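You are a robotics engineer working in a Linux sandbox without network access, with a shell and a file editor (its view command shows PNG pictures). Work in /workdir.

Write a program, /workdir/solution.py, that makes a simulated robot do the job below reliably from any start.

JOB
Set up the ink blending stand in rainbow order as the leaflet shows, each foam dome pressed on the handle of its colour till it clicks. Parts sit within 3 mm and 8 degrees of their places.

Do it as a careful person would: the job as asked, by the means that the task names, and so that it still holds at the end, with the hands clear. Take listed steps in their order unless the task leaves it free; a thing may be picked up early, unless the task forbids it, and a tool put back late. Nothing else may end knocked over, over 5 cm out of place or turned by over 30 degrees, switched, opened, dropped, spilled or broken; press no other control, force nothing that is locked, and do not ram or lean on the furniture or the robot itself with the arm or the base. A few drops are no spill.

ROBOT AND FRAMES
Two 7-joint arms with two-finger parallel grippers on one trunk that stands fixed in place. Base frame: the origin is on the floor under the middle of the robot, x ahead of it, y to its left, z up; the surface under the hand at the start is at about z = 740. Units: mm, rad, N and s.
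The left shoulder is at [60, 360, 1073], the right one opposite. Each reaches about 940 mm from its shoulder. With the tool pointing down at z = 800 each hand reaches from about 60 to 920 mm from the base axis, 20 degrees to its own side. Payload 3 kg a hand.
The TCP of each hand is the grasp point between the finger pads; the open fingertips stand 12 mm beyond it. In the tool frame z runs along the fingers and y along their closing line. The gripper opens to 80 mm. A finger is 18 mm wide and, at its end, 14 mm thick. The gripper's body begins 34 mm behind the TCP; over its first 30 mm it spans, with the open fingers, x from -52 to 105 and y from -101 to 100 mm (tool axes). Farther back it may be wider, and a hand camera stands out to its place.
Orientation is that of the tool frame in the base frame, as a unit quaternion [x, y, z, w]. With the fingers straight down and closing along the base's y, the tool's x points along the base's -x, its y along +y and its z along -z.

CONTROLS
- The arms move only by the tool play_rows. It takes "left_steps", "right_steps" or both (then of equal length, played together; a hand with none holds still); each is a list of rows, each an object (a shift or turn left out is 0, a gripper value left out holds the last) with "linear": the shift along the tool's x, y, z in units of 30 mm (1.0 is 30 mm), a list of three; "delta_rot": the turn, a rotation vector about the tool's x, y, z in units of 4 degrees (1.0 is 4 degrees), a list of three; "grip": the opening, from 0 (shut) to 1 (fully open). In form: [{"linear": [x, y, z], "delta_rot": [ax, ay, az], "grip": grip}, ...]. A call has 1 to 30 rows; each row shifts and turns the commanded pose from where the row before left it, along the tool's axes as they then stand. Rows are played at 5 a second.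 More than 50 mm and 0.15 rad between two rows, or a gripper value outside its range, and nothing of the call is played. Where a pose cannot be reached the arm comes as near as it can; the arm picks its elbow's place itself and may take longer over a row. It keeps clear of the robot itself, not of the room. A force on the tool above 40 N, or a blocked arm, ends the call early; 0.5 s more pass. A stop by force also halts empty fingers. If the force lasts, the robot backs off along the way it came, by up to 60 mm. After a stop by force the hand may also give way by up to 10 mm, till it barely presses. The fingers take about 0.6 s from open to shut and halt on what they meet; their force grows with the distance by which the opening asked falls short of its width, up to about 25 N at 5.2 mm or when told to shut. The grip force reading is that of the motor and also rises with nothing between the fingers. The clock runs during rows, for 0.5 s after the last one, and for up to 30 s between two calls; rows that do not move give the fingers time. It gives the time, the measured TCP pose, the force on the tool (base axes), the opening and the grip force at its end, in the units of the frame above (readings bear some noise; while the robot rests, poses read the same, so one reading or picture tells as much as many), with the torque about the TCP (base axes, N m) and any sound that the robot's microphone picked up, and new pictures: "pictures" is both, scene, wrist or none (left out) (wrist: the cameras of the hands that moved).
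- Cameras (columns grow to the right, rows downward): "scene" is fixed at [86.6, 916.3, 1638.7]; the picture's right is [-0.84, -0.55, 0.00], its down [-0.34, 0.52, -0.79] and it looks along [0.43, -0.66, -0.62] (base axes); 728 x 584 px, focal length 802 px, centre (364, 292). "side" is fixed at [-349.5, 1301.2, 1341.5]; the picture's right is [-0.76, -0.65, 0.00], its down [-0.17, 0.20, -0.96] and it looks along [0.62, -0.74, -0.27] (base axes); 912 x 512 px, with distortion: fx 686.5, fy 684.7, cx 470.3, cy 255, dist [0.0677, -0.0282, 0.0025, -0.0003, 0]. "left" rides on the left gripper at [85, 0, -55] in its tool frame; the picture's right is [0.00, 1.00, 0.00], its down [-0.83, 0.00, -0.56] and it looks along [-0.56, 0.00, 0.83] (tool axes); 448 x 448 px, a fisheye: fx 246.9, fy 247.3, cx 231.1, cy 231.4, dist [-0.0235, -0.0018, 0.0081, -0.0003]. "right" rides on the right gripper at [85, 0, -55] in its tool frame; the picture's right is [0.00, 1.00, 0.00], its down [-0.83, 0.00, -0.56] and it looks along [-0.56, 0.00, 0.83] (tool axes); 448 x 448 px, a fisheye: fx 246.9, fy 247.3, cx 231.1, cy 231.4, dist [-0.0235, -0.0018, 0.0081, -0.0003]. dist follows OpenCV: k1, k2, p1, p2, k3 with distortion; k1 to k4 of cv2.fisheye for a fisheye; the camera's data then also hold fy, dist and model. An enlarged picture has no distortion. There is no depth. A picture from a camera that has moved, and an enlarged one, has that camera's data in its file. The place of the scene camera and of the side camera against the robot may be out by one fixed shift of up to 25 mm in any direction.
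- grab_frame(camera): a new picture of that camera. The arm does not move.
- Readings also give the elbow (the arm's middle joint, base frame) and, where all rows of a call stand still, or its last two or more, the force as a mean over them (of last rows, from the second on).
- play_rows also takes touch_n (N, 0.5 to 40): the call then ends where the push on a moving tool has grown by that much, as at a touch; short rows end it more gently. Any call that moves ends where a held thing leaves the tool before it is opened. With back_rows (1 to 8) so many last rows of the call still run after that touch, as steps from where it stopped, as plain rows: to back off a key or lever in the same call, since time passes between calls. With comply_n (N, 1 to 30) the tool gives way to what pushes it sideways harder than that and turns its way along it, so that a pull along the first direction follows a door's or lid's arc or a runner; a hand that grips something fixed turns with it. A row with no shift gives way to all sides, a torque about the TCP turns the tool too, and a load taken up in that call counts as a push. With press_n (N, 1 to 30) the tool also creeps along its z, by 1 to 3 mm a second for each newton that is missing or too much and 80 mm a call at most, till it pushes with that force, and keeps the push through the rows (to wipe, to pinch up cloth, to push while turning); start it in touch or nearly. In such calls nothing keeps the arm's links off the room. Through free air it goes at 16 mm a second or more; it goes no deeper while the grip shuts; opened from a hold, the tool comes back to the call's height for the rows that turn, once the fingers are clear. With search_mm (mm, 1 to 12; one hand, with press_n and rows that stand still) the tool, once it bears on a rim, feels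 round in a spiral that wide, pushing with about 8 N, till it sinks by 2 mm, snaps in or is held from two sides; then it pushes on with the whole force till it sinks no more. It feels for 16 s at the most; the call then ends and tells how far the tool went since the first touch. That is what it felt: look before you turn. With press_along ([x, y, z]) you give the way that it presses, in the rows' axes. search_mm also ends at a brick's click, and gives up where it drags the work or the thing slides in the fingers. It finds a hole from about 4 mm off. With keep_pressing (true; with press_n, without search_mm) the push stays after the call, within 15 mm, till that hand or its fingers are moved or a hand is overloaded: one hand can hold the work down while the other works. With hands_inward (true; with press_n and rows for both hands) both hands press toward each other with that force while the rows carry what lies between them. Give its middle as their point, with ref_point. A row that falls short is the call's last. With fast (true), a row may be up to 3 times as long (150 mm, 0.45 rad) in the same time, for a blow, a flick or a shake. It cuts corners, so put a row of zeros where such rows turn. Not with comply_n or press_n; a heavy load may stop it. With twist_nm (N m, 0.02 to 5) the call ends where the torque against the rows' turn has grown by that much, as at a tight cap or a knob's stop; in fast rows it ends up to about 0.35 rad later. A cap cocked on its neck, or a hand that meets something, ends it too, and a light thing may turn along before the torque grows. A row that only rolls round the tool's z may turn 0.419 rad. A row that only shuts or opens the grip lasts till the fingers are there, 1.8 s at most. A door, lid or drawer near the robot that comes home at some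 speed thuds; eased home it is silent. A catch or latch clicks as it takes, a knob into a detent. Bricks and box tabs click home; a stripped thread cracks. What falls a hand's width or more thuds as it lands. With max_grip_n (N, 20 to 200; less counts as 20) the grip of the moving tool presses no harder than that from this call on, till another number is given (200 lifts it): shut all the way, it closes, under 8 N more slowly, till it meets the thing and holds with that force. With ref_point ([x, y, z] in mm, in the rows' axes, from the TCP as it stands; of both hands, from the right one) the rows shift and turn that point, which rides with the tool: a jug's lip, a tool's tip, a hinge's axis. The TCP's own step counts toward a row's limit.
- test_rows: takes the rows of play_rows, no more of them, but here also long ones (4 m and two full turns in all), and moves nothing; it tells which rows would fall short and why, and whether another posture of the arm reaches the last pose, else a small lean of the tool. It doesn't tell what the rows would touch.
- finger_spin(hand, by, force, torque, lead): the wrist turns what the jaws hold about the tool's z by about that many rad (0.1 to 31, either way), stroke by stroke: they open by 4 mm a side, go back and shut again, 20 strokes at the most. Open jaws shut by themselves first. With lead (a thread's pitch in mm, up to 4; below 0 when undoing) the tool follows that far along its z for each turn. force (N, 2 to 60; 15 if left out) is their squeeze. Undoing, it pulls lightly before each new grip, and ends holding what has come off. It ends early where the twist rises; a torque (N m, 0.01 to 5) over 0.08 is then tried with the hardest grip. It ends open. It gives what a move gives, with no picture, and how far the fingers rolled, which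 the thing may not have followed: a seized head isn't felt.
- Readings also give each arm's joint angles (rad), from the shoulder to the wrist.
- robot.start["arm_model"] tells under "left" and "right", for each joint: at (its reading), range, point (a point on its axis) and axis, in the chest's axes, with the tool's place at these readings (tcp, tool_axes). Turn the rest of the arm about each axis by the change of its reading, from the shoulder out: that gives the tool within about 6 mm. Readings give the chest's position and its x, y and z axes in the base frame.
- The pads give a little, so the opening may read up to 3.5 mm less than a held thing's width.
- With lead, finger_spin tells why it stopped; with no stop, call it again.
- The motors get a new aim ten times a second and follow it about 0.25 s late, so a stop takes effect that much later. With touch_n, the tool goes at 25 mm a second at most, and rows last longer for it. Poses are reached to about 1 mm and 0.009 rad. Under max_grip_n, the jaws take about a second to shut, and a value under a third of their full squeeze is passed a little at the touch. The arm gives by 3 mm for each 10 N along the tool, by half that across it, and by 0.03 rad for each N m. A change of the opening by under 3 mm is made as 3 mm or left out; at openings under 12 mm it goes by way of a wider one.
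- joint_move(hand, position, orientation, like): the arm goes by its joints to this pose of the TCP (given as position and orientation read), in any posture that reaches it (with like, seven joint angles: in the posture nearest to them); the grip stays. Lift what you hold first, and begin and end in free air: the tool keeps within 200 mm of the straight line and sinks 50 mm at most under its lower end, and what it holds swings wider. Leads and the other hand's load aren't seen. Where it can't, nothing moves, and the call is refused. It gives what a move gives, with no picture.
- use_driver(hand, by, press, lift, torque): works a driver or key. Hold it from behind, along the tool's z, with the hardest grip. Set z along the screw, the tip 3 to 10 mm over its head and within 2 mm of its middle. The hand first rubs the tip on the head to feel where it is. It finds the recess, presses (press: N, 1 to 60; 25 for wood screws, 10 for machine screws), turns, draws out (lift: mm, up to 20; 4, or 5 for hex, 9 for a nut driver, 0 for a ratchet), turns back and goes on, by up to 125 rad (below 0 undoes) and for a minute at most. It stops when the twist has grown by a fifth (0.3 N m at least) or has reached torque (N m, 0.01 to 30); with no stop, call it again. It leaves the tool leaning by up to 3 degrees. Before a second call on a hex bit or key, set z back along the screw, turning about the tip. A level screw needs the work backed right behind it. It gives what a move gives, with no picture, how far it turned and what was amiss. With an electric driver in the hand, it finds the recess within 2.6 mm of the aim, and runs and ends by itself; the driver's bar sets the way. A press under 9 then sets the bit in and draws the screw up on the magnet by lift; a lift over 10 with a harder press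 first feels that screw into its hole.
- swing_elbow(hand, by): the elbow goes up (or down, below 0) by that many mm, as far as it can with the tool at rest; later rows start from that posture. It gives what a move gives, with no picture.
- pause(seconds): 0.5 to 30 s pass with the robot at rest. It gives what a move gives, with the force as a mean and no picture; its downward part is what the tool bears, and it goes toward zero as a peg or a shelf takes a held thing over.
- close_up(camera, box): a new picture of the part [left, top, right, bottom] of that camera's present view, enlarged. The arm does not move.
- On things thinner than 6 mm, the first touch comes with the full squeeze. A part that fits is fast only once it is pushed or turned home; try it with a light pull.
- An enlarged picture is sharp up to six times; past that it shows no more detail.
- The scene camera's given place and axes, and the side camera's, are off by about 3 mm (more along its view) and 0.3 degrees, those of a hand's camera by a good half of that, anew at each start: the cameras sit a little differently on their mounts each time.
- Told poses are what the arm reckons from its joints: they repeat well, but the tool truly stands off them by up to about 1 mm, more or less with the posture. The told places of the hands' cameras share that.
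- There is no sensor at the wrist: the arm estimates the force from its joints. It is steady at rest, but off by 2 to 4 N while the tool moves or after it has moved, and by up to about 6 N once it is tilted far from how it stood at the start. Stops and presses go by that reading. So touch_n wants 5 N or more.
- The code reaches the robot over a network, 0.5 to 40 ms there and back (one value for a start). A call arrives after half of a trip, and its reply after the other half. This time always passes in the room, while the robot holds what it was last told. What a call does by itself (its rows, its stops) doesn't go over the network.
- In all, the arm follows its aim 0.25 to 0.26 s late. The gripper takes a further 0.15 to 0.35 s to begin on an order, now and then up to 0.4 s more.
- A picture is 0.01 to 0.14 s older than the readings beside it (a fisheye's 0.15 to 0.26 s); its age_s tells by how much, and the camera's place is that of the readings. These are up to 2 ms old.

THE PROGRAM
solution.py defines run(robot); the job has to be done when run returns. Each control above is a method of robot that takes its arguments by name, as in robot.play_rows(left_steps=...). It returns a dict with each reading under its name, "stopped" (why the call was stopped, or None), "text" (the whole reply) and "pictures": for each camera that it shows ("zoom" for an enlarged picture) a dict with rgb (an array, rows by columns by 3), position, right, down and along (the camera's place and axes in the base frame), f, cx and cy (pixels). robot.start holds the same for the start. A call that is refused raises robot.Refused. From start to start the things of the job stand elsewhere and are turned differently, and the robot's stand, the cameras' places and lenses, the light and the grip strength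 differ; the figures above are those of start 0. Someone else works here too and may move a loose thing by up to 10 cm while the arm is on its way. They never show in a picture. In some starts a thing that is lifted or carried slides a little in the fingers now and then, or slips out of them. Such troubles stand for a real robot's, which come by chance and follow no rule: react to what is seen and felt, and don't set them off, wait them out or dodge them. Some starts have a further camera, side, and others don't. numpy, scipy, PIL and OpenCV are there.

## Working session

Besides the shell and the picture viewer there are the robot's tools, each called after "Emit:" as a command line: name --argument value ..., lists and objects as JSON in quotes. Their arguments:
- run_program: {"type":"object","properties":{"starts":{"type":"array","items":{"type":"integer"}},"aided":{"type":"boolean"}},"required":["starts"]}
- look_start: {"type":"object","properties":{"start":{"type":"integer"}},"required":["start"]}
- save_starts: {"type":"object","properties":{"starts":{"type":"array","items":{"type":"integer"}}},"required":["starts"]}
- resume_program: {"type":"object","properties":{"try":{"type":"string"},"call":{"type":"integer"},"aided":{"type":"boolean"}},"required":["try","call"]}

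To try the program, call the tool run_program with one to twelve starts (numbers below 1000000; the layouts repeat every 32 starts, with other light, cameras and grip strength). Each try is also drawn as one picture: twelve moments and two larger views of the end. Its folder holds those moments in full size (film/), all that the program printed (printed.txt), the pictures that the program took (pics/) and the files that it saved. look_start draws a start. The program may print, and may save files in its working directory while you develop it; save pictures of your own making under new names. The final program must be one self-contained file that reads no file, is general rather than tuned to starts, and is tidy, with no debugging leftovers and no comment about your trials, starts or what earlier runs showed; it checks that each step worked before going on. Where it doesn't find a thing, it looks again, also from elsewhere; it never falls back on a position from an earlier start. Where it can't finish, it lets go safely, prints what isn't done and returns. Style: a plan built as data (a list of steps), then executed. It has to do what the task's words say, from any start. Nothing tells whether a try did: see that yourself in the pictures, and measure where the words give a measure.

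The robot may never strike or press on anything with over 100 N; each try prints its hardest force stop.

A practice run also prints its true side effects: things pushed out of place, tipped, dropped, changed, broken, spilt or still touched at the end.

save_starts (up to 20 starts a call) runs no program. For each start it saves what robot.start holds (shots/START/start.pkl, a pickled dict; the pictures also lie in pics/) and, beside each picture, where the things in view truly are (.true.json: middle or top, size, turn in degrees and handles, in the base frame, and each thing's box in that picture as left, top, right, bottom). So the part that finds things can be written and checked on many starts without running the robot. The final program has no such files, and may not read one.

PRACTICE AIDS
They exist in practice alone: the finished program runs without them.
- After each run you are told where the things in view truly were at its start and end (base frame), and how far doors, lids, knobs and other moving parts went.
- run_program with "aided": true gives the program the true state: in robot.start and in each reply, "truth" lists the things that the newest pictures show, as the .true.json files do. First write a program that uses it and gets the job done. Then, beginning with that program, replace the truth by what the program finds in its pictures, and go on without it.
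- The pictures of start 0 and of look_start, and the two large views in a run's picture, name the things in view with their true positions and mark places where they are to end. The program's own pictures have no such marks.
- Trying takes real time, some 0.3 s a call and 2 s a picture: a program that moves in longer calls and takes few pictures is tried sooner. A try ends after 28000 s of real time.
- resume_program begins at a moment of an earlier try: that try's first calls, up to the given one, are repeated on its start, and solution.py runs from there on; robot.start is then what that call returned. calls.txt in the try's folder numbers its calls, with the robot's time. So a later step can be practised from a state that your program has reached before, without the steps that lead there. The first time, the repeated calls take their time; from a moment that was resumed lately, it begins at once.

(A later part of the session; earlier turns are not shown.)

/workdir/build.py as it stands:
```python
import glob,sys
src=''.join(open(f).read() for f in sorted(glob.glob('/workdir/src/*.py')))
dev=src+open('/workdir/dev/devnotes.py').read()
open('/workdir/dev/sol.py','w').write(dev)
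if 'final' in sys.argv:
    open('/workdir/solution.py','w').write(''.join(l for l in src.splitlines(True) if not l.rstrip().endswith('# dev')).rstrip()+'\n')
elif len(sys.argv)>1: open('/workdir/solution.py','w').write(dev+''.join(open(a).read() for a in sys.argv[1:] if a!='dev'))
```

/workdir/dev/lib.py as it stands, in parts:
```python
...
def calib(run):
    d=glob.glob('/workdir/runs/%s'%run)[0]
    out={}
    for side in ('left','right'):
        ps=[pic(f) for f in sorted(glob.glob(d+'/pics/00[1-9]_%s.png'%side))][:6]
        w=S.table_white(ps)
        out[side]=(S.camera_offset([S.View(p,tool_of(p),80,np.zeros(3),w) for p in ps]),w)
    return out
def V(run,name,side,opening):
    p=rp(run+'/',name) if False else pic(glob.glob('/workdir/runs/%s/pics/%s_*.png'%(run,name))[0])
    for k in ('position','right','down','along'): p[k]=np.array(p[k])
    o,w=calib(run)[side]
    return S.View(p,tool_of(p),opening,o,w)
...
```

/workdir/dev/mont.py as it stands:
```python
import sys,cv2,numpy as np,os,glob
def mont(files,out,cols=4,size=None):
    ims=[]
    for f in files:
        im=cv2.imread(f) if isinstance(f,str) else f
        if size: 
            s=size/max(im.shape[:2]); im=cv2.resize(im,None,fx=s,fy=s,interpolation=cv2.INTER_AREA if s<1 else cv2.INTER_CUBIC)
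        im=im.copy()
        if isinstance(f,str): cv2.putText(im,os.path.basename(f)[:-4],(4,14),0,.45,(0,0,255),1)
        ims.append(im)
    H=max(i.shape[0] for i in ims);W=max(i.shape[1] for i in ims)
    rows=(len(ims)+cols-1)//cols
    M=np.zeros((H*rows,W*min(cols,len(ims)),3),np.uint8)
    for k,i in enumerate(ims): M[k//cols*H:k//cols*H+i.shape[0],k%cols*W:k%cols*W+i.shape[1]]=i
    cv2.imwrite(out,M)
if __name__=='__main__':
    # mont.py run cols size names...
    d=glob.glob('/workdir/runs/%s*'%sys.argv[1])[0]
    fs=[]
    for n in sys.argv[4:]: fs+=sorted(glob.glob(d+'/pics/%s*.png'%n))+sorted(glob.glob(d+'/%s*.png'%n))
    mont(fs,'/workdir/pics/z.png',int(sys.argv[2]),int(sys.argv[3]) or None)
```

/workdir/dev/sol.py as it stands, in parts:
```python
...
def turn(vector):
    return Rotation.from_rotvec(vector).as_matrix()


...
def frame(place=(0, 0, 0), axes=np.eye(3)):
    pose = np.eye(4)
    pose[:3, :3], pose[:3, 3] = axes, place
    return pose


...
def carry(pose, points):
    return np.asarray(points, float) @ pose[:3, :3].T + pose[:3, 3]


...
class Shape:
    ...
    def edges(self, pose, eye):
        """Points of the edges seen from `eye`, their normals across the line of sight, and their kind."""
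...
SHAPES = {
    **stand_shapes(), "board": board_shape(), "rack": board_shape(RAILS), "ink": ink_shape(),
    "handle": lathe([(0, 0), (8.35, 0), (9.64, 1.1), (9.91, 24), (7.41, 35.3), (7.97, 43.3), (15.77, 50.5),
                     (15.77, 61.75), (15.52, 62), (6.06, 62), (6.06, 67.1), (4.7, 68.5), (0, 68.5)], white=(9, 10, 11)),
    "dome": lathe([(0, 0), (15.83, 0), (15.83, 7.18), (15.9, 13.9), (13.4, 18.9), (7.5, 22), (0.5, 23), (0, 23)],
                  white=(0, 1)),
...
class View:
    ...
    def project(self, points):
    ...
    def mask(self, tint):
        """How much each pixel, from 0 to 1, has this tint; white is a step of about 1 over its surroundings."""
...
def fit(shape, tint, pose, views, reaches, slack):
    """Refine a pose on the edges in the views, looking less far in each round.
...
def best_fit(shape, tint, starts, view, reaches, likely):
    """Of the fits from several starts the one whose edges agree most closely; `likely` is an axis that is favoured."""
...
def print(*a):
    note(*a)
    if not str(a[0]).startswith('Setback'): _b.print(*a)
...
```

Emit:
run_program --starts '[76,77,78,79,80,81,82,83,84,85,102,103]'

```text
start 76: the program ran to its end; ended at 978 s after 734 calls; force stops 0; side effects: none; picture: runs/025_start76/film.png
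truly, at the start (base frame, mm): blending stand middle [577.0, -211.0, 754.0], turned -6.0 degrees; blending ink middle [480.0, -502.0, 752.0], turned 80.0 degrees; blending handle middle [627.0, 262.0, 783.0], turned -100.0 degrees; blending ink middle [708.0, -521.0, 761.0], turned 165.0 degrees; blending handle middle [837.0, 178.0, 774.0], turned -90.0 degrees; blending ink middle [824.0, -405.0, 752.0], turned 48.0 degrees; blending handle middle [705.0, 247.0, 783.0], turned 48.0 degrees; blending ink middle [659.0, -362.0, 761.0], turned -113.0 degrees; blending handle middle [771.0, 319.0, 754.0], turned 36.0 degrees; blending ink middle [666.0, -670.0, 752.0], turned 13.0 degrees; blending handle middle [627.0, 87.0, 783.0], turned -169.0 degrees; blending ink middle [673.0, -450.0, 761.0], turned -92.0 degrees; blending handle middle [725.0, -30.0, 774.0], turned 14.0 degrees; foam dome middle [592.0, -371.0, 760.0], turned 152.0 degrees; foam dome middle [781.0, 54.0, 757.0], turned -53.0 degrees; foam dome middle [525.0, -418.0, 751.0], turned -79.0 degrees
truly, at the end (base frame, mm): blending stand middle [577.0, -211.0, 754.0], turned -6.0 degrees; blending ink middle [445.0, -231.0, 762.0], turned 174.0 degrees; blending handle middle [452.0, -163.0, 782.0], turned -146.0 degrees; blending ink middle [496.0, -237.0, 762.0], turned -97.0 degrees; blending handle middle [503.0, -169.0, 782.0], turned 180.0 degrees; blending ink middle [548.0, -243.0, 762.0], turned -6.0 degrees; blending handle middle [555.0, -174.0, 782.0], turned -77.0 degrees; blending ink middle [600.0, -247.0, 762.0], turned -97.0 degrees; blending handle middle [607.0, -180.0, 782.0], turned -153.0 degrees; blending ink middle [651.0, -253.0, 762.0], turned 84.0 degrees; blending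 handle middle [659.0, -185.0, 782.0], turned 170.0 degrees; blending ink middle [703.0, -259.0, 762.0], turned 174.0 degrees; blending handle middle [710.0, -190.0, 782.0], turned 1.0 degrees; foam dome middle [452.0, -163.0, 822.0], turned 180.0 degrees; foam dome middle [503.0, -169.0, 822.0], turned -134.0 degrees; foam dome middle [555.0, -174.0, 822.0], turned -53.0 degrees
All parts are in their places.

start 77: the program ran to its end; ended at 2537 s after 1681 calls; force stops 0; side effects: none; picture: runs/025_start77/film.png
truly, at the start (base frame, mm): blending stand middle [605.0, -200.0, 754.0], turned -88.0 degrees; blending ink middle [721.0, -297.0, 752.0], turned -157.0 degrees; blending handle middle [677.0, 52.0, 783.0], turned -90.0 degrees; blending ink middle [700.0, -569.0, 761.0], turned -130.0 degrees; blending handle middle [747.0, -31.0, 754.0], turned -153.0 degrees; blending ink middle [890.0, -539.0, 752.0], turned -20.0 degrees; blending handle middle [613.0, 212.0, 783.0], turned 91.0 degrees; blending ink middle [696.0, -444.0, 761.0], turned -101.0 degrees; blending handle middle [696.0, -70.0, 754.0], turned -34.0 degrees; blending ink middle [558.0, -632.0, 756.0], turned -4.0 degrees; blending handle middle [677.0, 120.0, 783.0], turned -90.0 degrees; blending ink middle [673.0, -500.0, 761.0], turned -92.0 degrees; blending handle middle [873.0, 96.0, 774.0], turned -159.0 degrees; foam dome middle [547.0, -489.0, 758.0], turned -12.0 degrees; foam dome middle [837.0, 201.0, 751.0], turned -156.0 degrees; foam dome middle [557.0, -431.0, 760.0], turned -107.0 degrees
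truly, at the end (base frame, mm): blending stand middle [605.0, -200.0, 754.0], turned -88.0 degrees; blending ink middle [568.0, -70.0, 762.0], turned -179.0 degrees; blending handle middle [635.0, -69.0, 782.0], turned -99.0 degrees; blending ink middle [569.0, -123.0, 762.0], turned 1.0 degrees; blending handle middle [637.0, -121.0, 782.0], turned -172.0 degrees; blending ink middle [912.0, -544.0, 752.0], turned -20.0 degrees; blending handle middle [639.0, -173.0, 782.0], turned 60.0 degrees; blending ink middle [573.0, -227.0, 762.0], turned 2.0 degrees; blending handle middle [640.0, -225.0, 782.0], turned -168.0 degrees; blending ink middle [573.0, -279.0, 762.0], turned 1.0 degrees; blending handle middle [641.0, -277.0, 782.0], turned -117.0 degrees; blending ink middle [575.0, -331.0, 762.0], turned -89.0 degrees; blending handle middle [642.0, -329.0, 782.0], turned 179.0 degrees; foam dome middle [635.0, -69.0, 822.0], turned 34.0 degrees; foam dome middle [637.0, -121.0, 822.0], turned 179.0 degrees; foam dome middle [639.0, -173.0, 822.0], turned -76.0 degrees
Not done: yellow ink

start 78: the program ran to its end; ended at 1018 s after 750 calls; force stops 0; side effects: none; picture: runs/025_start78/film.png
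truly, at the start (base frame, mm): blending stand middle [580.0, -98.0, 754.0], turned -89.0 degrees; blending ink middle [735.0, -324.0, 761.0], turned -140.0 degrees; blending handle middle [676.0, 143.0, 783.0], turned -89.0 degrees; blending ink middle [673.0, -473.0, 761.0], turned -90.0 degrees; blending handle middle [558.0, 359.0, 754.0], turned -40.0 degrees; blending ink middle [603.0, -534.0, 756.0], turned -8.0 degrees; blending handle middle [607.0, 273.0, 783.0], turned -71.0 degrees; blending ink middle [674.0, -329.0, 761.0], turned -97.0 degrees; blending handle middle [741.0, 63.0, 754.0], turned 162.0 degrees; blending ink middle [882.0, -410.0, 752.0], turned -52.0 degrees; blending handle middle [703.0, 274.0, 783.0], turned -57.0 degrees; blending ink middle [613.0, -413.0, 761.0], turned -137.0 degrees; blending handle middle [858.0, 351.0, 774.0], turned -126.0 degrees; foam dome middle [546.0, -451.0, 757.0], turned 124.0 degrees; foam dome middle [561.0, 106.0, 760.0], turned 11.0 degrees; foam dome middle [529.0, -367.0, 751.0], turned -91.0 degrees
truly, at the end (base frame, mm): blending stand middle [580.0, -98.0, 754.0], turned -89.0 degrees; blending ink middle [545.0, 32.0, 762.0], turned -180.0 degrees; blending handle middle [613.0, 32.0, 782.0], turned -100.0 degrees; blending ink middle [545.0, -21.0, 762.0], turned -89.0 degrees; blending handle middle [614.0, -20.0, 782.0], turned 87.0 degrees; blending ink middle [546.0, -72.0, 762.0], turned 0.0 degrees; blending handle middle [615.0, -72.0, 782.0], turned -102.0 degrees; blending ink middle [546.0, -124.0, 762.0], turned -89.0 degrees; blending handle middle [615.0, -124.0, 782.0], turned 46.0 degrees; blending ink middle [547.0, -176.0, 762.0], turned 1.0 degrees; blending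 handle middle [616.0, -176.0, 782.0], turned -67.0 degrees; blending ink middle [548.0, -229.0, 762.0], turned -89.0 degrees; blending handle middle [616.0, -228.0, 782.0], turned 137.0 degrees; foam dome middle [613.0, 32.0, 822.0], turned 169.0 degrees; foam dome middle [614.0, -20.0, 822.0], turned 7.0 degrees; foam dome middle [615.0, -72.0, 822.0], turned -44.0 degrees
All parts are in their places.

start 79: the program ran to its end; ended at 828 s after 650 calls; force stops 0; side effects: none; picture: runs/025_start79/film.png
truly, at the start (base frame, mm): blending stand middle [613.0, -128.0, 754.0], turned 135.0 degrees; blending ink middle [600.0, -330.0, 758.0], turned -127.0 degrees; blending handle middle [677.0, 102.0, 783.0], turned -90.0 degrees; blending ink middle [656.0, -537.0, 761.0], turned -98.0 degrees; blending handle middle [872.0, 216.0, 774.0], turned 58.0 degrees; blending ink middle [516.0, -573.0, 757.0], turned 171.0 degrees; blending handle middle [677.0, 238.0, 783.0], turned -90.0 degrees; blending ink middle [675.0, -395.0, 761.0], turned -105.0 degrees; blending handle middle [827.0, 350.0, 774.0], turned -161.0 degrees; blending ink middle [770.0, -568.0, 757.0], turned 27.0 degrees; blending handle middle [677.0, 170.0, 783.0], turned -90.0 degrees; blending ink middle [666.0, -466.0, 761.0], turned -100.0 degrees; blending handle middle [687.0, 338.0, 774.0], turned -43.0 degrees; foam dome middle [541.0, -411.0, 756.0], turned 71.0 degrees; foam dome middle [600.0, 170.0, 760.0], turned -90.0 degrees; foam dome middle [602.0, -389.0, 760.0], turned -98.0 degrees
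truly, at the end (base frame, mm): blending stand middle [613.0, -128.0, 754.0], turned 135.0 degrees; blending ink middle [728.0, -196.0, 762.0], turned -135.0 degrees; blending handle middle [681.0, -244.0, 782.0], turned -116.0 degrees; blending ink middle [692.0, -159.0, 762.0], turned -136.0 degrees; blending handle middle [644.0, -207.0, 782.0], turned 27.0 degrees; blending ink middle [655.0, -121.0, 762.0], turned 135.0 degrees; blending handle middle [607.0, -171.0, 782.0], turned -125.0 degrees; blending ink middle [618.0, -86.0, 762.0], turned -135.0 degrees; blending handle middle [570.0, -134.0, 782.0], turned 159.0 degrees; blending ink middle [582.0, -48.0, 762.0], turned 135.0 degrees; blending handle middle [533.0, -97.0, 782.0], turned -118.0 degrees; blending ink middle [545.0, -12.0, 762.0], turned -135.0 degrees; blending handle middle [496.0, -60.0, 782.0], turned -86.0 degrees; foam dome middle [681.0, -244.0, 822.0], turned 84.0 degrees; foam dome middle [644.0, -207.0, 822.0], turned -150.0 degrees; foam dome middle [607.0, -171.0, 822.0], turned -70.0 degrees
All parts are in their places.

start 80: the program ran to its end; ended at 967 s after 715 calls; force stops 0; side effects: none; picture: runs/025_start80/film.png
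truly, at the start (base frame, mm): blending stand middle [625.0, -140.0, 754.0], turned -90.0 degrees; blending ink middle [665.0, -624.0, 752.0], turned -167.0 degrees; blending handle middle [653.0, 108.0, 783.0], turned -92.0 degrees; blending ink middle [704.0, -508.0, 761.0], turned -103.0 degrees; blending handle middle [879.0, 161.0, 774.0], turned -167.0 degrees; blending ink middle [727.0, -280.0, 752.0], turned -16.0 degrees; blending handle middle [689.0, 240.0, 783.0], turned 46.0 degrees; blending ink middle [671.0, -360.0, 761.0], turned 4.0 degrees; blending handle middle [702.0, 367.0, 774.0], turned 89.0 degrees; blending ink middle [869.0, -515.0, 752.0], turned 131.0 degrees; blending handle middle [622.0, 215.0, 783.0], turned -10.0 degrees; blending ink middle [683.0, -436.0, 761.0], turned 119.0 degrees; blending handle middle [747.0, 19.0, 774.0], turned 178.0 degrees; foam dome middle [581.0, -488.0, 760.0], turned 42.0 degrees; foam dome middle [889.0, 256.0, 751.0], turned 100.0 degrees; foam dome middle [574.0, -418.0, 760.0], turned -112.0 degrees
truly, at the end (base frame, mm): blending stand middle [625.0, -140.0, 754.0], turned -90.0 degrees; blending ink middle [591.0, -9.0, 762.0], turned 180.0 degrees; blending handle middle [659.0, -10.0, 782.0], turned -102.0 degrees; blending ink middle [591.0, -61.0, 762.0], turned 0.0 degrees; blending handle middle [898.0, 193.0, 754.0], turned 162.0 degrees; blending ink middle [591.0, -115.0, 762.0], turned 90.0 degrees; blending handle middle [659.0, -114.0, 782.0], turned 14.0 degrees; blending ink middle [591.0, -166.0, 762.0], turned 0.0 degrees; blending handle middle [659.0, -166.0, 782.0], turned 52.0 degrees; blending ink middle [591.0, -218.0, 762.0], turned 90.0 degrees; blending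 handle middle [659.0, -218.0, 782.0], turned -26.0 degrees; blending ink middle [590.0, -270.0, 762.0], turned -180.0 degrees; blending handle middle [659.0, -270.0, 782.0], turned 160.0 degrees; foam dome middle [659.0, -10.0, 822.0], turned 87.0 degrees; foam dome middle [448.0, -301.0, 751.0], turned 56.0 degrees; foam dome middle [659.0, -114.0, 822.0], turned -74.0 degrees
Not done: orange handle, orange dome

start 81: the program ran to its end; ended at 944 s after 695 calls; force stops 0; side effects: none; picture: runs/025_start81/film.png
truly, at the start (base frame, mm): blending stand middle [626.0, -145.0, 754.0], turned -91.0 degrees; blending ink middle [518.0, -578.0, 752.0], turned 83.0 degrees; blending handle middle [665.0, 116.0, 783.0], turned -86.0 degrees; blending ink middle [695.0, -545.0, 761.0], turned 100.0 degrees; blending handle middle [918.0, 124.0, 774.0], turned 52.0 degrees; blending ink middle [750.0, -241.0, 752.0], turned 60.0 degrees; blending handle middle [610.0, 260.0, 783.0], turned 90.0 degrees; blending ink middle [673.0, -378.0, 761.0], turned -97.0 degrees; blending handle middle [799.0, 97.0, 754.0], turned -83.0 degrees; blending ink middle [893.0, -404.0, 752.0], turned -113.0 degrees; blending handle middle [660.0, 183.0, 783.0], turned -86.0 degrees; blending ink middle [673.0, -450.0, 761.0], turned -92.0 degrees; blending handle middle [834.0, 349.0, 774.0], turned 142.0 degrees; foam dome middle [524.0, -426.0, 751.0], turned 94.0 degrees; foam dome middle [511.0, 1.0, 751.0], turned -93.0 degrees; foam dome middle [592.0, -353.0, 760.0], turned -130.0 degrees
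truly, at the end (base frame, mm): blending stand middle [626.0, -145.0, 754.0], turned -91.0 degrees; blending ink middle [595.0, -14.0, 762.0], turned 89.0 degrees; blending handle middle [663.0, -15.0, 782.0], turned -96.0 degrees; blending ink middle [594.0, -66.0, 762.0], turned -91.0 degrees; blending handle middle [662.0, -67.0, 782.0], turned -17.0 degrees; blending ink middle [593.0, -118.0, 762.0], turned -2.0 degrees; blending handle middle [661.0, -119.0, 782.0], turned 65.0 degrees; blending ink middle [591.0, -170.0, 762.0], turned -91.0 degrees; blending handle middle [660.0, -172.0, 782.0], turned 177.0 degrees; blending ink middle [591.0, -222.0, 762.0], turned -91.0 degrees; blending handle middle [659.0, -223.0, 782.0], turned -117.0 degrees; blending ink middle [590.0, -273.0, 762.0], turned -91.0 degrees; blending handle middle [658.0, -275.0, 782.0], turned 85.0 degrees; foam dome middle [663.0, -15.0, 822.0], turned 137.0 degrees; foam dome middle [662.0, -67.0, 822.0], turned -83.0 degrees; foam dome middle [661.0, -119.0, 822.0], turned -117.0 degrees
All parts are in their places.

start 82: the program ran to its end; ended at 834 s after 640 calls; force stops 0; side effects: none; picture: runs/025_start82/film.png
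truly, at the start (base frame, mm): blending stand middle [583.0, -281.0, 754.0], turned -86.0 degrees; blending ink middle [736.0, -566.0, 761.0], turned 20.0 degrees; blending handle middle [677.0, -48.0, 783.0], turned -90.0 degrees; blending ink middle [673.0, -672.0, 761.0], turned -90.0 degrees; blending handle middle [885.0, 6.0, 774.0], turned -75.0 degrees; blending ink middle [822.0, -556.0, 752.0], turned -21.0 degrees; blending handle middle [677.0, 88.0, 783.0], turned -90.0 degrees; blending ink middle [612.0, -610.0, 761.0], turned 0.0 degrees; blending handle middle [877.0, 129.0, 774.0], turned -99.0 degrees; blending ink middle [754.0, -428.0, 752.0], turned -46.0 degrees; blending handle middle [629.0, -12.0, 783.0], turned 174.0 degrees; blending ink middle [673.0, -600.0, 761.0], turned -92.0 degrees; blending handle middle [767.0, -49.0, 783.0], turned 18.0 degrees; foam dome middle [548.0, -598.0, 758.0], turned -173.0 degrees; foam dome middle [751.0, -167.0, 751.0], turned 134.0 degrees; foam dome middle [612.0, -493.0, 760.0], turned 107.0 degrees
truly, at the end (base frame, mm): blending stand middle [583.0, -281.0, 754.0], turned -86.0 degrees; blending ink middle [541.0, -153.0, 762.0], turned 4.0 degrees; blending handle middle [609.0, -149.0, 782.0], turned -99.0 degrees; blending ink middle [544.0, -206.0, 762.0], turned 94.0 degrees; blending handle middle [612.0, -201.0, 782.0], turned -23.0 degrees; blending ink middle [547.0, -257.0, 762.0], turned 4.0 degrees; blending handle middle [616.0, -253.0, 782.0], turned -110.0 degrees; blending ink middle [551.0, -310.0, 762.0], turned 94.0 degrees; blending handle middle [619.0, -304.0, 782.0], turned -125.0 degrees; blending ink middle [554.0, -361.0, 762.0], turned 4.0 degrees; blending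 handle middle [623.0, -357.0, 782.0], turned 138.0 degrees; blending ink middle [558.0, -413.0, 762.0], turned -86.0 degrees; blending handle middle [625.0, -409.0, 782.0], turned -14.0 degrees; foam dome middle [609.0, -149.0, 822.0], turned -141.0 degrees; foam dome middle [612.0, -201.0, 822.0], turned 139.0 degrees; foam dome middle [616.0, -253.0, 822.0], turned 127.0 degrees
All parts are in their places.

start 83: the program ran to its end; ended at 789 s after 622 calls; force stops 0; side effects: none; picture: runs/025_start83/film.png
truly, at the start (base frame, mm): blending stand middle [641.0, -99.0, 754.0], turned -87.0 degrees; blending ink middle [831.0, -491.0, 752.0], turned -68.0 degrees; blending handle middle [710.0, 134.0, 783.0], turned -102.0 degrees; blending ink middle [662.0, -480.0, 761.0], turned -30.0 degrees; blending handle middle [931.0, 171.0, 774.0], turned -69.0 degrees; blending ink middle [795.0, -593.0, 752.0], turned 53.0 degrees; blending handle middle [677.0, 288.0, 783.0], turned -90.0 degrees; blending ink middle [673.0, -328.0, 761.0], turned -97.0 degrees; blending handle middle [517.0, 61.0, 774.0], turned 17.0 degrees; blending ink middle [766.0, -231.0, 752.0], turned -86.0 degrees; blending handle middle [610.0, 194.0, 783.0], turned -131.0 degrees; blending ink middle [673.0, -400.0, 761.0], turned -92.0 degrees; blending handle middle [629.0, 122.0, 783.0], turned 20.0 degrees; foam dome middle [601.0, -383.0, 760.0], turned -22.0 degrees; foam dome middle [759.0, 60.0, 751.0], turned 5.0 degrees; foam dome middle [569.0, -306.0, 760.0], turned -138.0 degrees
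truly, at the end (base frame, mm): blending stand middle [641.0, -99.0, 754.0], turned -87.0 degrees; blending ink middle [601.0, 29.0, 762.0], turned 4.0 degrees; blending handle middle [669.0, 32.0, 782.0], turned -112.0 degrees; blending ink middle [603.0, -23.0, 762.0], turned 3.0 degrees; blending handle middle [672.0, -20.0, 782.0], turned -135.0 degrees; blending ink middle [605.0, -74.0, 762.0], turned 92.0 degrees; blending handle middle [674.0, -71.0, 782.0], turned -116.0 degrees; blending ink middle [609.0, -126.0, 762.0], turned -88.0 degrees; blending handle middle [676.0, -124.0, 782.0], turned 11.0 degrees; blending ink middle [611.0, -178.0, 762.0], turned 1.0 degrees; blending handle middle [679.0, -175.0, 782.0], turned -145.0 degrees; blending ink middle [613.0, -231.0, 762.0], turned -89.0 degrees; blending handle middle [681.0, -227.0, 782.0], turned -5.0 degrees; foam dome middle [669.0, 32.0, 822.0], turned 6.0 degrees; foam dome middle [672.0, -20.0, 822.0], turned -16.0 degrees; foam dome middle [674.0, -71.0, 822.0], turned -121.0 degrees
All parts are in their places.

start 84: the program ran to its end; ended at 805 s after 617 calls; force stops 0; side effects: none; picture: runs/025_start84/film.png
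truly, at the start (base frame, mm): blending stand middle [620.0, -202.0, 754.0], turned -154.0 degrees; blending ink middle [887.0, -529.0, 752.0], turned -5.0 degrees; blending handle middle [677.0, 52.0, 783.0], turned -90.0 degrees; blending ink middle [673.0, -572.0, 761.0], turned -90.0 degrees; blending handle middle [908.0, 123.0, 774.0], turned 91.0 degrees; blending ink middle [816.0, -492.0, 752.0], turned -118.0 degrees; blending handle middle [631.0, 189.0, 783.0], turned -178.0 degrees; blending ink middle [717.0, -478.0, 761.0], turned -69.0 degrees; blending handle middle [820.0, 88.0, 774.0], turned 74.0 degrees; blending ink middle [841.0, -600.0, 752.0], turned -41.0 degrees; blending handle middle [713.0, 126.0, 783.0], turned -158.0 degrees; blending ink middle [626.0, -497.0, 761.0], turned -161.0 degrees; blending handle middle [626.0, -23.0, 774.0], turned -99.0 degrees; foam dome middle [558.0, -571.0, 760.0], turned -122.0 degrees; foam dome middle [647.0, 316.0, 751.0], turned -122.0 degrees; foam dome middle [596.0, -410.0, 760.0], turned -79.0 degrees
truly, at the end (base frame, mm): blending stand middle [620.0, -202.0, 754.0], turned -154.0 degrees; blending ink middle [723.0, -115.0, 762.0], turned -64.0 degrees; blending handle middle [752.0, -176.0, 782.0], turned -105.0 degrees; blending ink middle [677.0, -137.0, 762.0], turned 25.0 degrees; blending handle middle [705.0, -199.0, 782.0], turned 109.0 degrees; blending ink middle [629.0, -159.0, 762.0], turned -64.0 degrees; blending handle middle [658.0, -221.0, 782.0], turned 152.0 degrees; blending ink middle [583.0, -182.0, 762.0], turned -64.0 degrees; blending handle middle [612.0, -243.0, 782.0], turned 102.0 degrees; blending ink middle [535.0, -205.0, 762.0], turned -155.0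 degrees; blending handle middle [564.0, -267.0, 782.0], turned 179.0 degrees; blending ink middle [488.0, -227.0, 762.0], turned -154.0 degrees; blending handle middle [517.0, -289.0, 782.0], turned -116.0 degrees; foam dome middle [752.0, -176.0, 822.0], turned -81.0 degrees; foam dome middle [705.0, -199.0, 822.0], turned -65.0 degrees; foam dome middle [658.0, -221.0, 822.0], turned -98.0 degrees
All parts are in their places.

start 85: the program ran to its end; ended at 944 s after 696 calls; force stops 0; side effects: none; picture: runs/025_start85/film.png
truly, at the start (base frame, mm): blending stand middle [588.0, -189.0, 754.0], turned -5.0 degrees; blending ink middle [629.0, -607.0, 761.0], turned -64.0 degrees; blending handle middle [677.0, 52.0, 783.0], turned -90.0 degrees; blending ink middle [703.0, -592.0, 761.0], turned 74.0 degrees; blending handle middle [825.0, 302.0, 774.0], turned 127.0 degrees; blending ink middle [700.0, -320.0, 752.0], turned -154.0 degrees; blending handle middle [625.0, 79.0, 783.0], turned 60.0 degrees; blending ink middle [710.0, -411.0, 761.0], turned 171.0 degrees; blending handle middle [861.0, 68.0, 774.0], turned -114.0 degrees; blending ink middle [923.0, -515.0, 752.0], turned 165.0 degrees; blending handle middle [677.0, 120.0, 783.0], turned -90.0 degrees; blending ink middle [653.0, -477.0, 761.0], turned 35.0 degrees; blending handle middle [591.0, 270.0, 754.0], turned -2.0 degrees; foam dome middle [594.0, -428.0, 760.0], turned 95.0 degrees; foam dome middle [600.0, 163.0, 760.0], turned -134.0 degrees; foam dome middle [532.0, -448.0, 751.0], turned -15.0 degrees
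truly, at the end (base frame, mm): blending stand middle [588.0, -189.0, 754.0], turned -5.0 degrees; blending ink middle [456.0, -212.0, 762.0], turned -5.0 degrees; blending handle middle [461.0, -144.0, 782.0], turned -93.0 degrees; blending ink middle [507.0, -216.0, 762.0], turned 174.0 degrees; blending handle middle [513.0, -148.0, 782.0], turned 100.0 degrees; blending ink middle [559.0, -221.0, 762.0], turned -95.0 degrees; blending handle middle [565.0, -153.0, 782.0], turned 34.0 degrees; blending ink middle [611.0, -225.0, 762.0], turned 176.0 degrees; blending handle middle [617.0, -157.0, 782.0], turned -114.0 degrees; blending ink middle [663.0, -229.0, 762.0], turned -95.0 degrees; blending handle middle [668.0, -161.0, 782.0], turned -116.0 degrees; blending ink middle [714.0, -233.0, 762.0], turned 85.0 degrees; blending handle middle [720.0, -165.0, 782.0], turned -2.0 degrees; foam dome middle [461.0, -144.0, 822.0], turned 134.0 degrees; foam dome middle [513.0, -148.0, 822.0], turned 177.0 degrees; foam dome middle [565.0, -153.0, 822.0], turned 12.0 degrees
All parts are in their places.

start 102: the program ran to its end; ended at 937 s after 685 calls; force stops 0; side effects: none; picture: runs/025_start102/film.png
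truly, at the start (base frame, mm): blending stand middle [623.0, -102.0, 754.0], turned 12.0 degrees; blending ink middle [839.0, -499.0, 757.0], turned 85.0 degrees; blending handle middle [741.0, 173.0, 783.0], turned -85.0 degrees; blending ink middle [723.0, -472.0, 761.0], turned -90.0 degrees; blending handle middle [694.0, 387.0, 754.0], turned -28.0 degrees; blending ink middle [699.0, -586.0, 752.0], turned -18.0 degrees; blending handle middle [729.0, 308.0, 783.0], turned -85.0 degrees; blending ink middle [697.0, -312.0, 761.0], turned -132.0 degrees; blending handle middle [858.0, 347.0, 754.0], turned 131.0 degrees; blending ink middle [549.0, -511.0, 752.0], turned 113.0 degrees; blending handle middle [735.0, 241.0, 783.0], turned -85.0 degrees; blending ink middle [722.0, -378.0, 761.0], turned -47.0 degrees; blending handle middle [827.0, 261.0, 783.0], turned -148.0 degrees; foam dome middle [592.0, -432.0, 756.0], turned -97.0 degrees; foam dome middle [798.0, 44.0, 751.0], turned -139.0 degrees; foam dome middle [630.0, -338.0, 760.0], turned 58.0 degrees
truly, at the end (base frame, mm): blending stand middle [623.0, -102.0, 754.0], turned 12.0 degrees; blending ink middle [503.0, -163.0, 762.0], turned -168.0 degrees; blending handle middle [489.0, -96.0, 782.0], turned -115.0 degrees; blending ink middle [554.0, -152.0, 762.0], turned 12.0 degrees; blending handle middle [539.0, -85.0, 782.0], turned -146.0 degrees; blending ink middle [606.0, -141.0, 762.0], turned -78.0 degrees; blending handle middle [590.0, -74.0, 782.0], turned -84.0 degrees; blending ink middle [656.0, -129.0, 762.0], turned -78.0 degrees; blending handle middle [641.0, -62.0, 782.0], turned 73.0 degrees; blending ink middle [706.0, -118.0, 762.0], turned -168.0 degrees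; blending handle middle [692.0, -51.0, 782.0], turned -34.0 degrees; blending ink middle [757.0, -107.0, 762.0], turned 14.0 degrees; blending handle middle [743.0, -40.0, 782.0], turned -147.0 degrees; foam dome middle [489.0, -96.0, 822.0], turned -51.0 degrees; foam dome middle [539.0, -85.0, 822.0], turned -157.0 degrees; foam dome middle [590.0, -74.0, 822.0], turned 83.0 degrees
All parts are in their places.

start 103: the program ran to its end; ended at 912 s after 683 calls; force stops 0; side effects: none; picture: runs/025_start103/film.png
truly, at the start (base frame, mm): blending stand middle [618.0, -365.0, 754.0], turned 5.0 degrees; blending ink middle [672.0, -840.0, 752.0], turned 92.0 degrees; blending handle middle [712.0, -52.0, 783.0], turned -163.0 degrees; blending ink middle [673.0, -672.0, 761.0], turned -90.0 degrees; blending handle middle [668.0, -158.0, 774.0], turned 41.0 degrees; blending ink middle [843.0, -780.0, 752.0], turned 70.0 degrees; blending handle middle [712.0, 87.0, 783.0], turned 94.0 degrees; blending ink middle [670.0, -513.0, 761.0], turned -98.0 degrees; blending handle middle [810.0, 69.0, 754.0], turned -134.0 degrees; blending ink middle [786.0, -540.0, 758.0], turned 122.0 degrees; blending handle middle [614.0, 97.0, 783.0], turned -74.0 degrees; blending ink middle [678.0, -614.0, 761.0], turned 52.0 degrees; blending handle middle [831.0, 192.0, 774.0], turned 103.0 degrees; foam dome middle [600.0, -668.0, 760.0], turned -90.0 degrees; foam dome middle [472.0, -186.0, 751.0], turned -82.0 degrees; foam dome middle [544.0, -574.0, 757.0], turned -65.0 degrees
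truly, at the end (base frame, mm): blending stand middle [618.0, -365.0, 754.0], turned 5.0 degrees; blending ink middle [491.0, -411.0, 762.0], turned 95.0 degrees; blending handle middle [485.0, -343.0, 782.0], turned 179.0 degrees; blending ink middle [542.0, -406.0, 762.0], turned 6.0 degrees; blending handle middle [537.0, -338.0, 782.0], turned 28.0 degrees; blending ink middle [595.0, -402.0, 762.0], turned 96.0 degrees; blending handle middle [589.0, -333.0, 782.0], turned 58.0 degrees; blending ink middle [647.0, -397.0, 762.0], turned -86.0 degrees; blending handle middle [641.0, -329.0, 782.0], turned 63.0 degrees; blending ink middle [698.0, -393.0, 762.0], turned 95.0 degrees; blending handle middle [692.0, -325.0, 782.0], turned -112.0 degrees; blending ink middle [750.0, -388.0, 762.0], turned 95.0 degrees; blending handle middle [744.0, -320.0, 782.0], turned 37.0 degrees; foam dome middle [485.0, -343.0, 822.0], turned -55.0 degrees; foam dome middle [537.0, -338.0, 822.0], turned -125.0 degrees; foam dome middle [589.0, -333.0, 822.0], turned -42.0 degrees
All parts are in their places.
```

```bash
cd /workdir; n=$(grep -n "^yellow ink" runs/025_start77/log.txt | head -1 | cut -d: -f1); sed -n "$n,$((n+60))p" runs/025_start77/log.txt | cut -c1-160
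```

```text
yellow ink  t 89.0 q3 [-0.4, 0.3] real 168
    grasp right c15.5 [884.0, -539.0, 765.0] tilt 20 roll 30 bend 40 o54
    seen yellow ink [889.9, -538.6, 738.4] tilt 0.1 sup 0.92 moved 1.3
    grasp right c15.6 [885.0, -537.0, 767.0] tilt 19 roll 37 bend 36 o57
    seen yellow ink [890.0, -538.6, 738.7] tilt 0.0 sup 0.92 moved 0.4
    shut 0.0 16.9 at [1.4, -0.2, 5.1]
Setback: the fingers missed the yellow ink
yellow ink  t 114.3 q3 [-0.4, 0.1] real 209
    grasp right c16.1 [883.0, -543.0, 764.0] tilt 31 roll 20 bend 33 o58
    seen yellow ink [903.3, -540.7, 738.2] tilt 1.1 sup 0.37 moved 13.5
    studied yellow ink [911.0, -544.0, 750.0] 3 sup [1.0] ([911.0, -543.6, 750.7], [-0.0, -0.0, 1.0])
    grasp right c17.0 [902.0, -546.0, 764.0] tilt 37 roll -35 bend 17 o58
    seen yellow ink [911.2, -543.0, 738.6] tilt 0.3 sup 0.91 moved 0.5
    grasp right c16.1 [902.0, -545.0, 764.0] tilt 37 roll -35 bend 17 o58
    seen yellow ink [920.2, -540.6, 734.4] tilt 1.6 sup 0.53 moved 10.2
    studied yellow ink [910.0, -538.0, 750.0] 3 sup [1.0] ([911.2, -543.6, 750.7], [-0.0, -0.0, 1.0])
    grasp right c17.1 [902.0, -546.0, 764.0] tilt 37 roll -35 bend 17 o58
    seen yellow ink [911.1, -543.3, 738.5] tilt 0.2 sup 0.9 moved 0.4
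    grasp right c16.1 [902.0, -545.0, 764.0] tilt 37 roll -35 bend 17 o58
    seen yellow ink [919.6, -541.3, 735.0] tilt 1.3 sup 0.51 moved 9.5
    studied yellow ink [919.0, -542.0, 747.0] 3 sup [1.0] ([911.1, -543.6, 750.8], [-0.01, -0.0, 1.0])
    grasp right c17.0 [902.0, -546.0, 764.0] tilt 37 roll -35 bend 16 o58
    seen yellow ink [911.2, -543.3, 738.5] tilt 0.3 sup 0.9 moved 0.4
    grasp right c16.1 [902.0, -545.0, 764.0] tilt 37 roll -35 bend 17 o58
    seen yellow ink [920.1, -540.7, 734.7] tilt 1.7 sup 0.54 moved 10.0
    studied yellow ink [910.0, -538.0, 750.0] 3 sup [1.0] ([911.6, -543.6, 750.4], [-0.0, -0.0, 1.0])
    grasp right c17.2 [903.0, -546.0, 764.0] tilt 37 roll -35 bend 17 o58
    seen yellow ink [911.3, -543.5, 738.4] tilt 0.2 sup 0.87 moved 0.3
    grasp right c16.2 [903.0, -546.0, 764.0] tilt 37 roll -35 bend 17 o58
Setback: the yellow ink cannot be made out well
yellow ink  t 232.6 q3 [-0.4, 0.2] real 419
    grasp right c16.2 [903.0, -546.0, 764.0] tilt 37 roll -35 bend 17 o58
    seen yellow ink [911.4, -543.2, 738.3] tilt 0.3 sup 0.88 moved 0.3
    grasp right c16.2 [903.0, -545.0, 764.0] tilt 37 roll -35 bend 17 o58
    seen yellow ink [920.9, -540.6, 734.8] tilt 1.5 sup 0.56 moved 10.4
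    grasp right c28.0 [919.0, -541.0, 764.0] tilt 42 roll 145 bend 14 o58
    seen yellow ink [910.7, -543.2, 737.7] tilt 1.3 sup 0.94 moved 10.9
    grasp right c17.4 [902.0, -545.0, 764.0] tilt 37 roll -35 bend 17 o58
    seen yellow ink [911.1, -543.1, 738.3] tilt 0.2 sup 0.9 moved 0.8
    grasp right c16.2 [902.0, -545.0, 764.0] tilt 37 roll -35 bend 17 o58
    seen yellow ink [919.6, -540.9, 735.1] tilt 1.1 sup 0.52 moved 9.4
    studied yellow ink [908.0, -538.0, 751.0] 3 sup [1.0] ([911.1, -543.4, 750.8], [-0.0, -0.0, 1.0])
    grasp right c17.0 [902.0, -546.0, 764.0] tilt 37 roll -35 bend 17 o58
    seen yellow ink [911.2, -543.2, 738.4] tilt 0.3 sup 0.88 moved 0.4
    grasp right c16.2 [902.0, -545.0, 764.0] tilt 37 roll -35 bend 17 o58
    seen yellow ink [919.4, -541.2, 734.7] tilt 1.1 sup 0.47 moved 9.2
    studied yellow ink [909.0, -538.0, 750.0] 3 sup [1.0] ([911.2, -543.5, 750.5], [-0.0, -0.0, 1.0])
    grasp right c17.1 [902.0, -546.0, 764.0] tilt 37 roll -35 bend 17 o58
    seen yellow ink [911.1, -543.1, 738.5] tilt 0.2 sup 0.9 moved 0.5
    grasp right c16.1 [902.0, -545.0, 764.0] tilt 37 roll -35 bend 17 o58
Setback: the yellow ink cannot be made out well
yellow ink  t 332.8 q3 [-0.4, 0.2] real 688
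    grasp right c16.1 [902.0, -545.0, 764.0] tilt 37 roll -35 bend 17 o58
    seen yellow ink [911.2, -543.0, 738.4] tilt 0.2 sup 0.88 moved 0.2
    grasp right c16.1 [902.0, -545.0, 764.0] tilt 37 roll -35 bend 17 o58
    seen yellow ink [919.3, -541.1, 734.7] tilt 1.1 sup 0.51 moved 9.1
    studied yellow ink [908.0, -538.0, 750.0] 3 sup [1.0] ([911.2, -543.5, 750.9], [-0.0, -0.0, 1.0])
    grasp right c17.0 [902.0, -546.0, 764.0] tilt 37 roll -35 bend 17 o58
    seen yellow ink [911.1, -543.1, 738.3] tilt 0.3 sup 0.88 moved 0.6
    grasp right c16.2 [902.0, -545.0, 764.0] tilt 37 roll -35 bend 17 o58
    seen yellow ink [919.8, -540.9, 734.8] tilt 1.4 sup 0.5 moved 9.6
```

```bash
cd /workdir && n=$(grep -n "^orange handle" runs/025_start80/log.txt | head -1 | cut -d: -f1); sed -n "$n,$((n+45))p" runs/025_start80/log.txt | cut -c1-160
```

```text
orange handle  t 270.0 q3 [-0.4, 0.3] real 574
    grasp left c3.3 [880.0, 163.0, 803.0] tilt 19 roll 39 bend 36 o43 direct
    seen orange handle [880.1, 161.7, 739.6] tilt 0.2 sup 0.87 moved 1.9
    grasp left c3.5 [880.0, 162.0, 802.0] tilt 20 roll 29 bend 37 o43 direct
    seen orange handle [879.9, 161.3, 739.7] tilt 0.5 sup 0.96 moved 0.4
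    shut 30.8 29.6 at [0.2, -0.4, -0.2]
    ! t 289.6 stopped in row 6 (left hand): the held thing left the tool {} [1.1, -1.0, 0.6]
    stuck left [880.1, 160.8, 842.0] for [880.1, 160.9, 841.8] [0.3, 1.1, -0.1, 1.0, 0.2, 0.7, -0.4]
Setback: the left arm did not get there: stopped in row 6 (left hand): the held thing left the tool; the commanded pose is now the measured one
Setback: the orange handle has left the fingers
orange handle  t 291.1 q3 [-0.1, -0.0] real 601
    studied orange handle [906.0, 196.0, 747.0] 3 sup [0.75] ([899.2, 194.2, 754.4], [0.42, 0.9, 0.13])
    seen orange handle [885.3, 163.2, 749.2] tilt 82.7 sup 0.87 moved 1.1
orange dome ASIDE t 309.4 q3 [-0.2, -0.0] real 667
    grasp left c7.8 [887.0, 259.0, 758.0] tilt 23 roll 21 bend 31 o43
    seen orange dome [888.8, 256.4, 740.9] tilt 2.1 sup 1.0 moved 0.9
    grasp left c7.0 [887.0, 258.0, 756.0] tilt 23 roll 21 bend 28 o43
    seen orange dome [888.8, 256.9, 740.5] tilt 0.0 sup 1.0 moved 0.6
    shut 24.6 9.0 at [0.0, -0.6, 0.6]
    hold [4.9, -0.3, 15.9] [5.0, -0.3, 15.8] axis [-23.6, -0.3] was [5.0, 0.6, 15.5] sup 0.99 w 24.9
    place standings left c1.4 [448.0, -298.0, 756.0] tilt 24 roll 29 bend 12 o0
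    hold [4.8, 0.2, 16.1] [5.0, 0.2, 16.0] axis [-23.6, -0.3] was [5.0, -0.3, 15.8] sup 0.93 w 24.9
orange handle  t 344.5 q3 [0.2, -0.0] real 738
    seen orange handle [885.0, 163.3, 749.8] tilt 82.7 sup 0.89 moved 0.7
yellow handle  t 352.5 q3 [-0.2, -0.0] real 757
    grasp left c0.1 [690.0, 241.0, 809.0] tilt 0 roll 36 bend 37 o43 direct
    seen yellow handle [689.4, 240.9, 749.4] tilt 0.4 sup 0.97 moved 1.4
    grasp left c0.1 [689.0, 241.0, 809.0] tilt 0 roll 36 bend 36 o43 direct
    seen yellow handle [689.7, 240.8, 748.9] tilt 0.4 sup 0.96 moved 0.6
    shut 30.8 30.0 at [-0.5, 0.2, -0.3]
    hold [-0.7, -0.4, 59.7] [-0.4, -0.4, 59.6] axis [-0.2, 0.3] was [-0.7, -0.2, 59.7] sup 0.96 w 30.8
    place seatings left c0.3 [658.0, -113.0, 808.0] tilt 0 roll 33 bend 54 o0
    place seatings left c0.0 [659.0, -113.0, 807.0] tilt 0 roll 33 bend 54 o0
    hold [0.5, -0.5, 58.1] [-0.7, -0.4, 58.8] axis [0.6, 0.4] was [-0.4, -0.4, 59.6] sup 1.0 w 30.8
    place seatings left c0.1 [659.0, -114.0, 807.0] tilt 0 roll 33 bend 56 o0
    down nudge 0 [0.4, 0.2, 0.9] F [0.3, 0.7, 2.1] click False w 30.8 lift 0.0
    result yellow handle True [-0.5, -0.5, 0.4] tilt 0.5 sup 1.0
green handle  t 385.5 q3 [-0.0, -0.0] real 814
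    grasp left c2.0 [702.0, 368.0, 802.0] tilt 9 roll 36 bend 20 o43 direct
    seen green handle [702.7, 367.2, 739.9] tilt 0.2 sup 0.95 moved 1.4
    grasp left c1.2 [703.0, 367.0, 801.0] tilt 10 roll 36 bend 20 o43 direct
    seen green handle [702.6, 367.1, 739.9] tilt 0.3 sup 0.98 moved 0.2
    shut 30.8 30.3 at [0.0, -0.0, 0.6]
    hold [11.3, -0.7, 60.8] [11.5, -0.7, 60.6] axis [-10.7, 0.5] was [11.3, -0.2, 61.0] sup 0.84 w 30.8
    place seatings left c0.8 [659.0, -166.0, 810.0] tilt 10 roll 36 bend 42 o0
    ! t 405.4 stopped in row 8 (left hand): the held thing left the tool {'heard': 'thud'} [-0.2, -0.3, 0.6]
```

```bash
cd /workdir && awk '$0 ~ /./' runs/025_start77/calls.txt | sed -n 76,100p | cut -c1-200; ls runs/025_start77/pics | grep png | awk -F_ '$1>=78 && $1<=125' | tr '\n' ' '
```

```text
76 123.7 s play_rows
77 123.7 s grab_frame
78 123.8 s close_up
79 124.0 s grab_frame
80 124.3 s test_rows
81 129.0 s play_rows
82 129.1 s close_up
83 129.1 s test_rows
84 131.7 s play_rows
85 131.7 s close_up
86 131.8 s test_rows
87 133.3 s play_rows
88 133.4 s close_up
89 139.1 s test_rows
90 143.2 s play_rows
91 143.2 s grab_frame
92 143.3 s close_up
93 148.9 s test_rows
94 151.1 s play_rows
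95 151.1 s close_up
96 151.3 s grab_frame
97 151.6 s test_rows
98 155.4 s play_rows
99 155.4 s close_up
100 155.5 s test_rows
078_right.png 079_zoom.png 083_zoom.png 093_right.png 094_zoom.png 095_right.png 099_zoom.png 102_zoom.png 105_zoom.png 109_right.png 110_zoom.png 114_zoom.png 115_right.png 118_zoom.png 122_zoom.png 125_zoom.png 
```

```bash
cd /workdir && sed -n 58,76p runs/025_start77/calls.txt | tr '\n' ';'; ls runs/025_start77/pics | grep png | awk -F_ '$1>=58 && $1<=78' | tr '\n' ' '; python3 dev/mont.py 025_start77 3 420 06[0-9]_zoom 07[0-9]_zoom 110_zoom 114_zoom
```

```text
58 84.7 s play_rows;59 85.9 s play_rows;60 87.3 s play_rows;61 89.0 s play_rows;62 89.1 s close_up;63 93.1 s test_rows;64 98.3 s play_rows;65 98.3 s grab_frame;66 98.4 s close_up;67 102.9 s test_rows;68 105.5 s play_rows;69 105.5 s close_up;70 106.8 s play_rows;71 109.1 s play_rows;72 110.8 s play_rows;73 112.6 s play_rows;74 114.3 s play_rows;75 119.4 s test_rows;76 123.7 s play_rows;058_zoom.png 062_right.png 065_zoom.png 073_zoom.png 078_right.png 
```

View /workdir/pics/z.png

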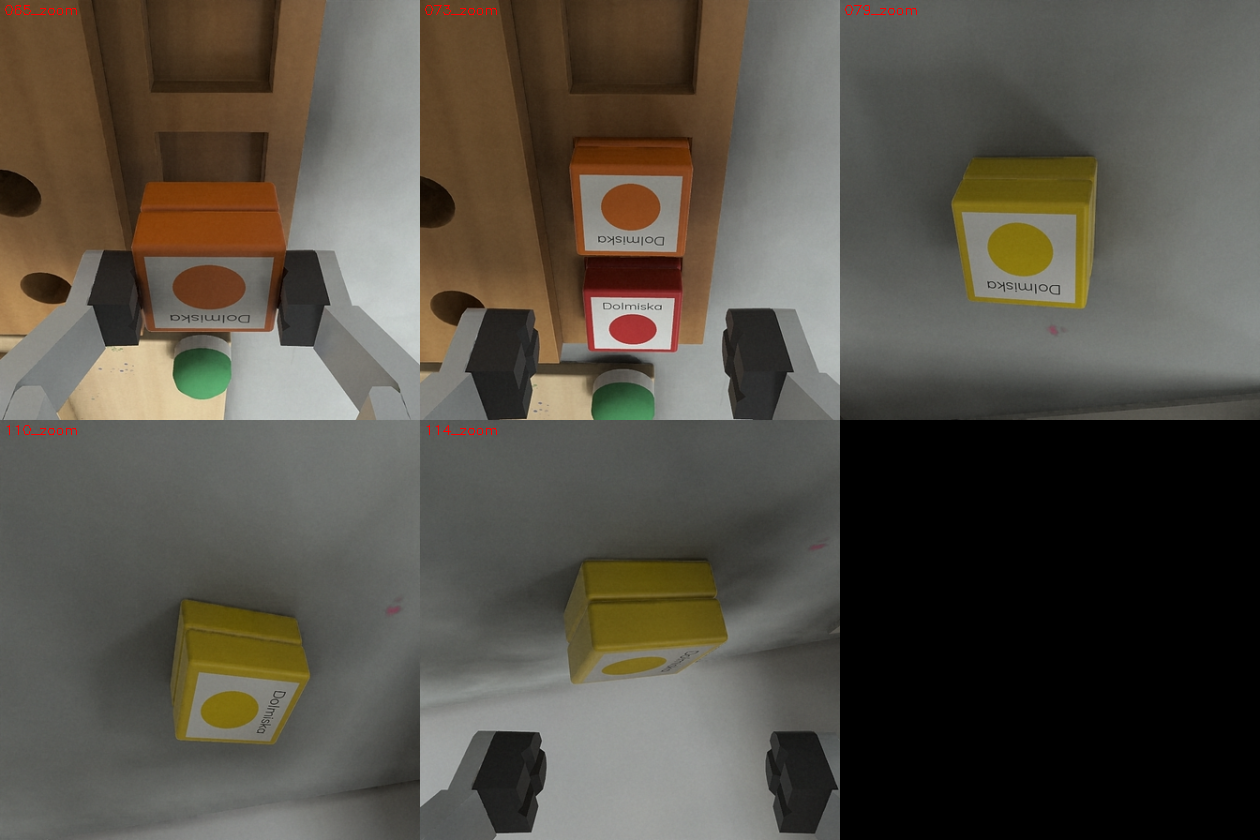

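```bash
cd /workdir && python3 build.py && cat > dev/y2.py <<'EOF'
from lib import *
run='025_start77'
ims=[]
for n,o in (('110',58),('114',58),('083',54)):
    v=V(run,n,'right',o)
    pose=S.frame((911.2,-543.5,738.5) if n!='083' else (890,-538.6,738.7),S.turn(S.Z*-20*S.DEG))
    sh=S.SHAPES['ink']
    f,s=S.best_fit(sh,'yellow',[pose],v,S.FINE,S.Z)
    print(n,'white',calib(run)['right'][1],f[:3,3],s, 'unturned',S.fit(sh,'yellow',pose,[v],S.FINE,S.UNTURNED)[1])
    im=np.ascontiguousarray(v.picture['rgb'][...,::-1]); m=(v.mask('yellow')*255).astype(np.uint8)
    m=cv2.cvtColor(m,cv2.COLOR_GRAY2BGR)
    for P,c in ((pose,(0,0,255)),(f,(255,0,0))):
        for p in v.project(sh.edges(P,v.eye)[0]): cv2.circle(m,tuple(p.astype(int)),1,c,-1)
    c=v.project(S.carry(pose,[-18,0,6])).astype(int); print('hsv side',v.hsv[c[1],c[0]], v.picture['rgb'][c[1],c[0]])
    ims+=[m]
mont(ims,'/workdir/pics/z.png',3,480)
EOF
cd dev && python3 y2.py
```

```text
110 white [141. 145. 142.] [ 910.76 -541.44  737.82] 0.9076584276496148 unturned 0.8936393373474782
hsv side [47.73  0.93  0.68] [96 80  7]
114 white [141. 145. 142.] [ 919.73 -539.03  733.68] 0.5261901643464406 unturned 0.49216232268974697
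hsv side [46.35  0.89  0.67] [94 77 10]
083 white [141. 145. 142.] [ 888.33 -539.13  737.77] 0.9087015543779244 unturned 0.9113384487525541
hsv side [44.61  0.5   0.95] [134 120  67]
```

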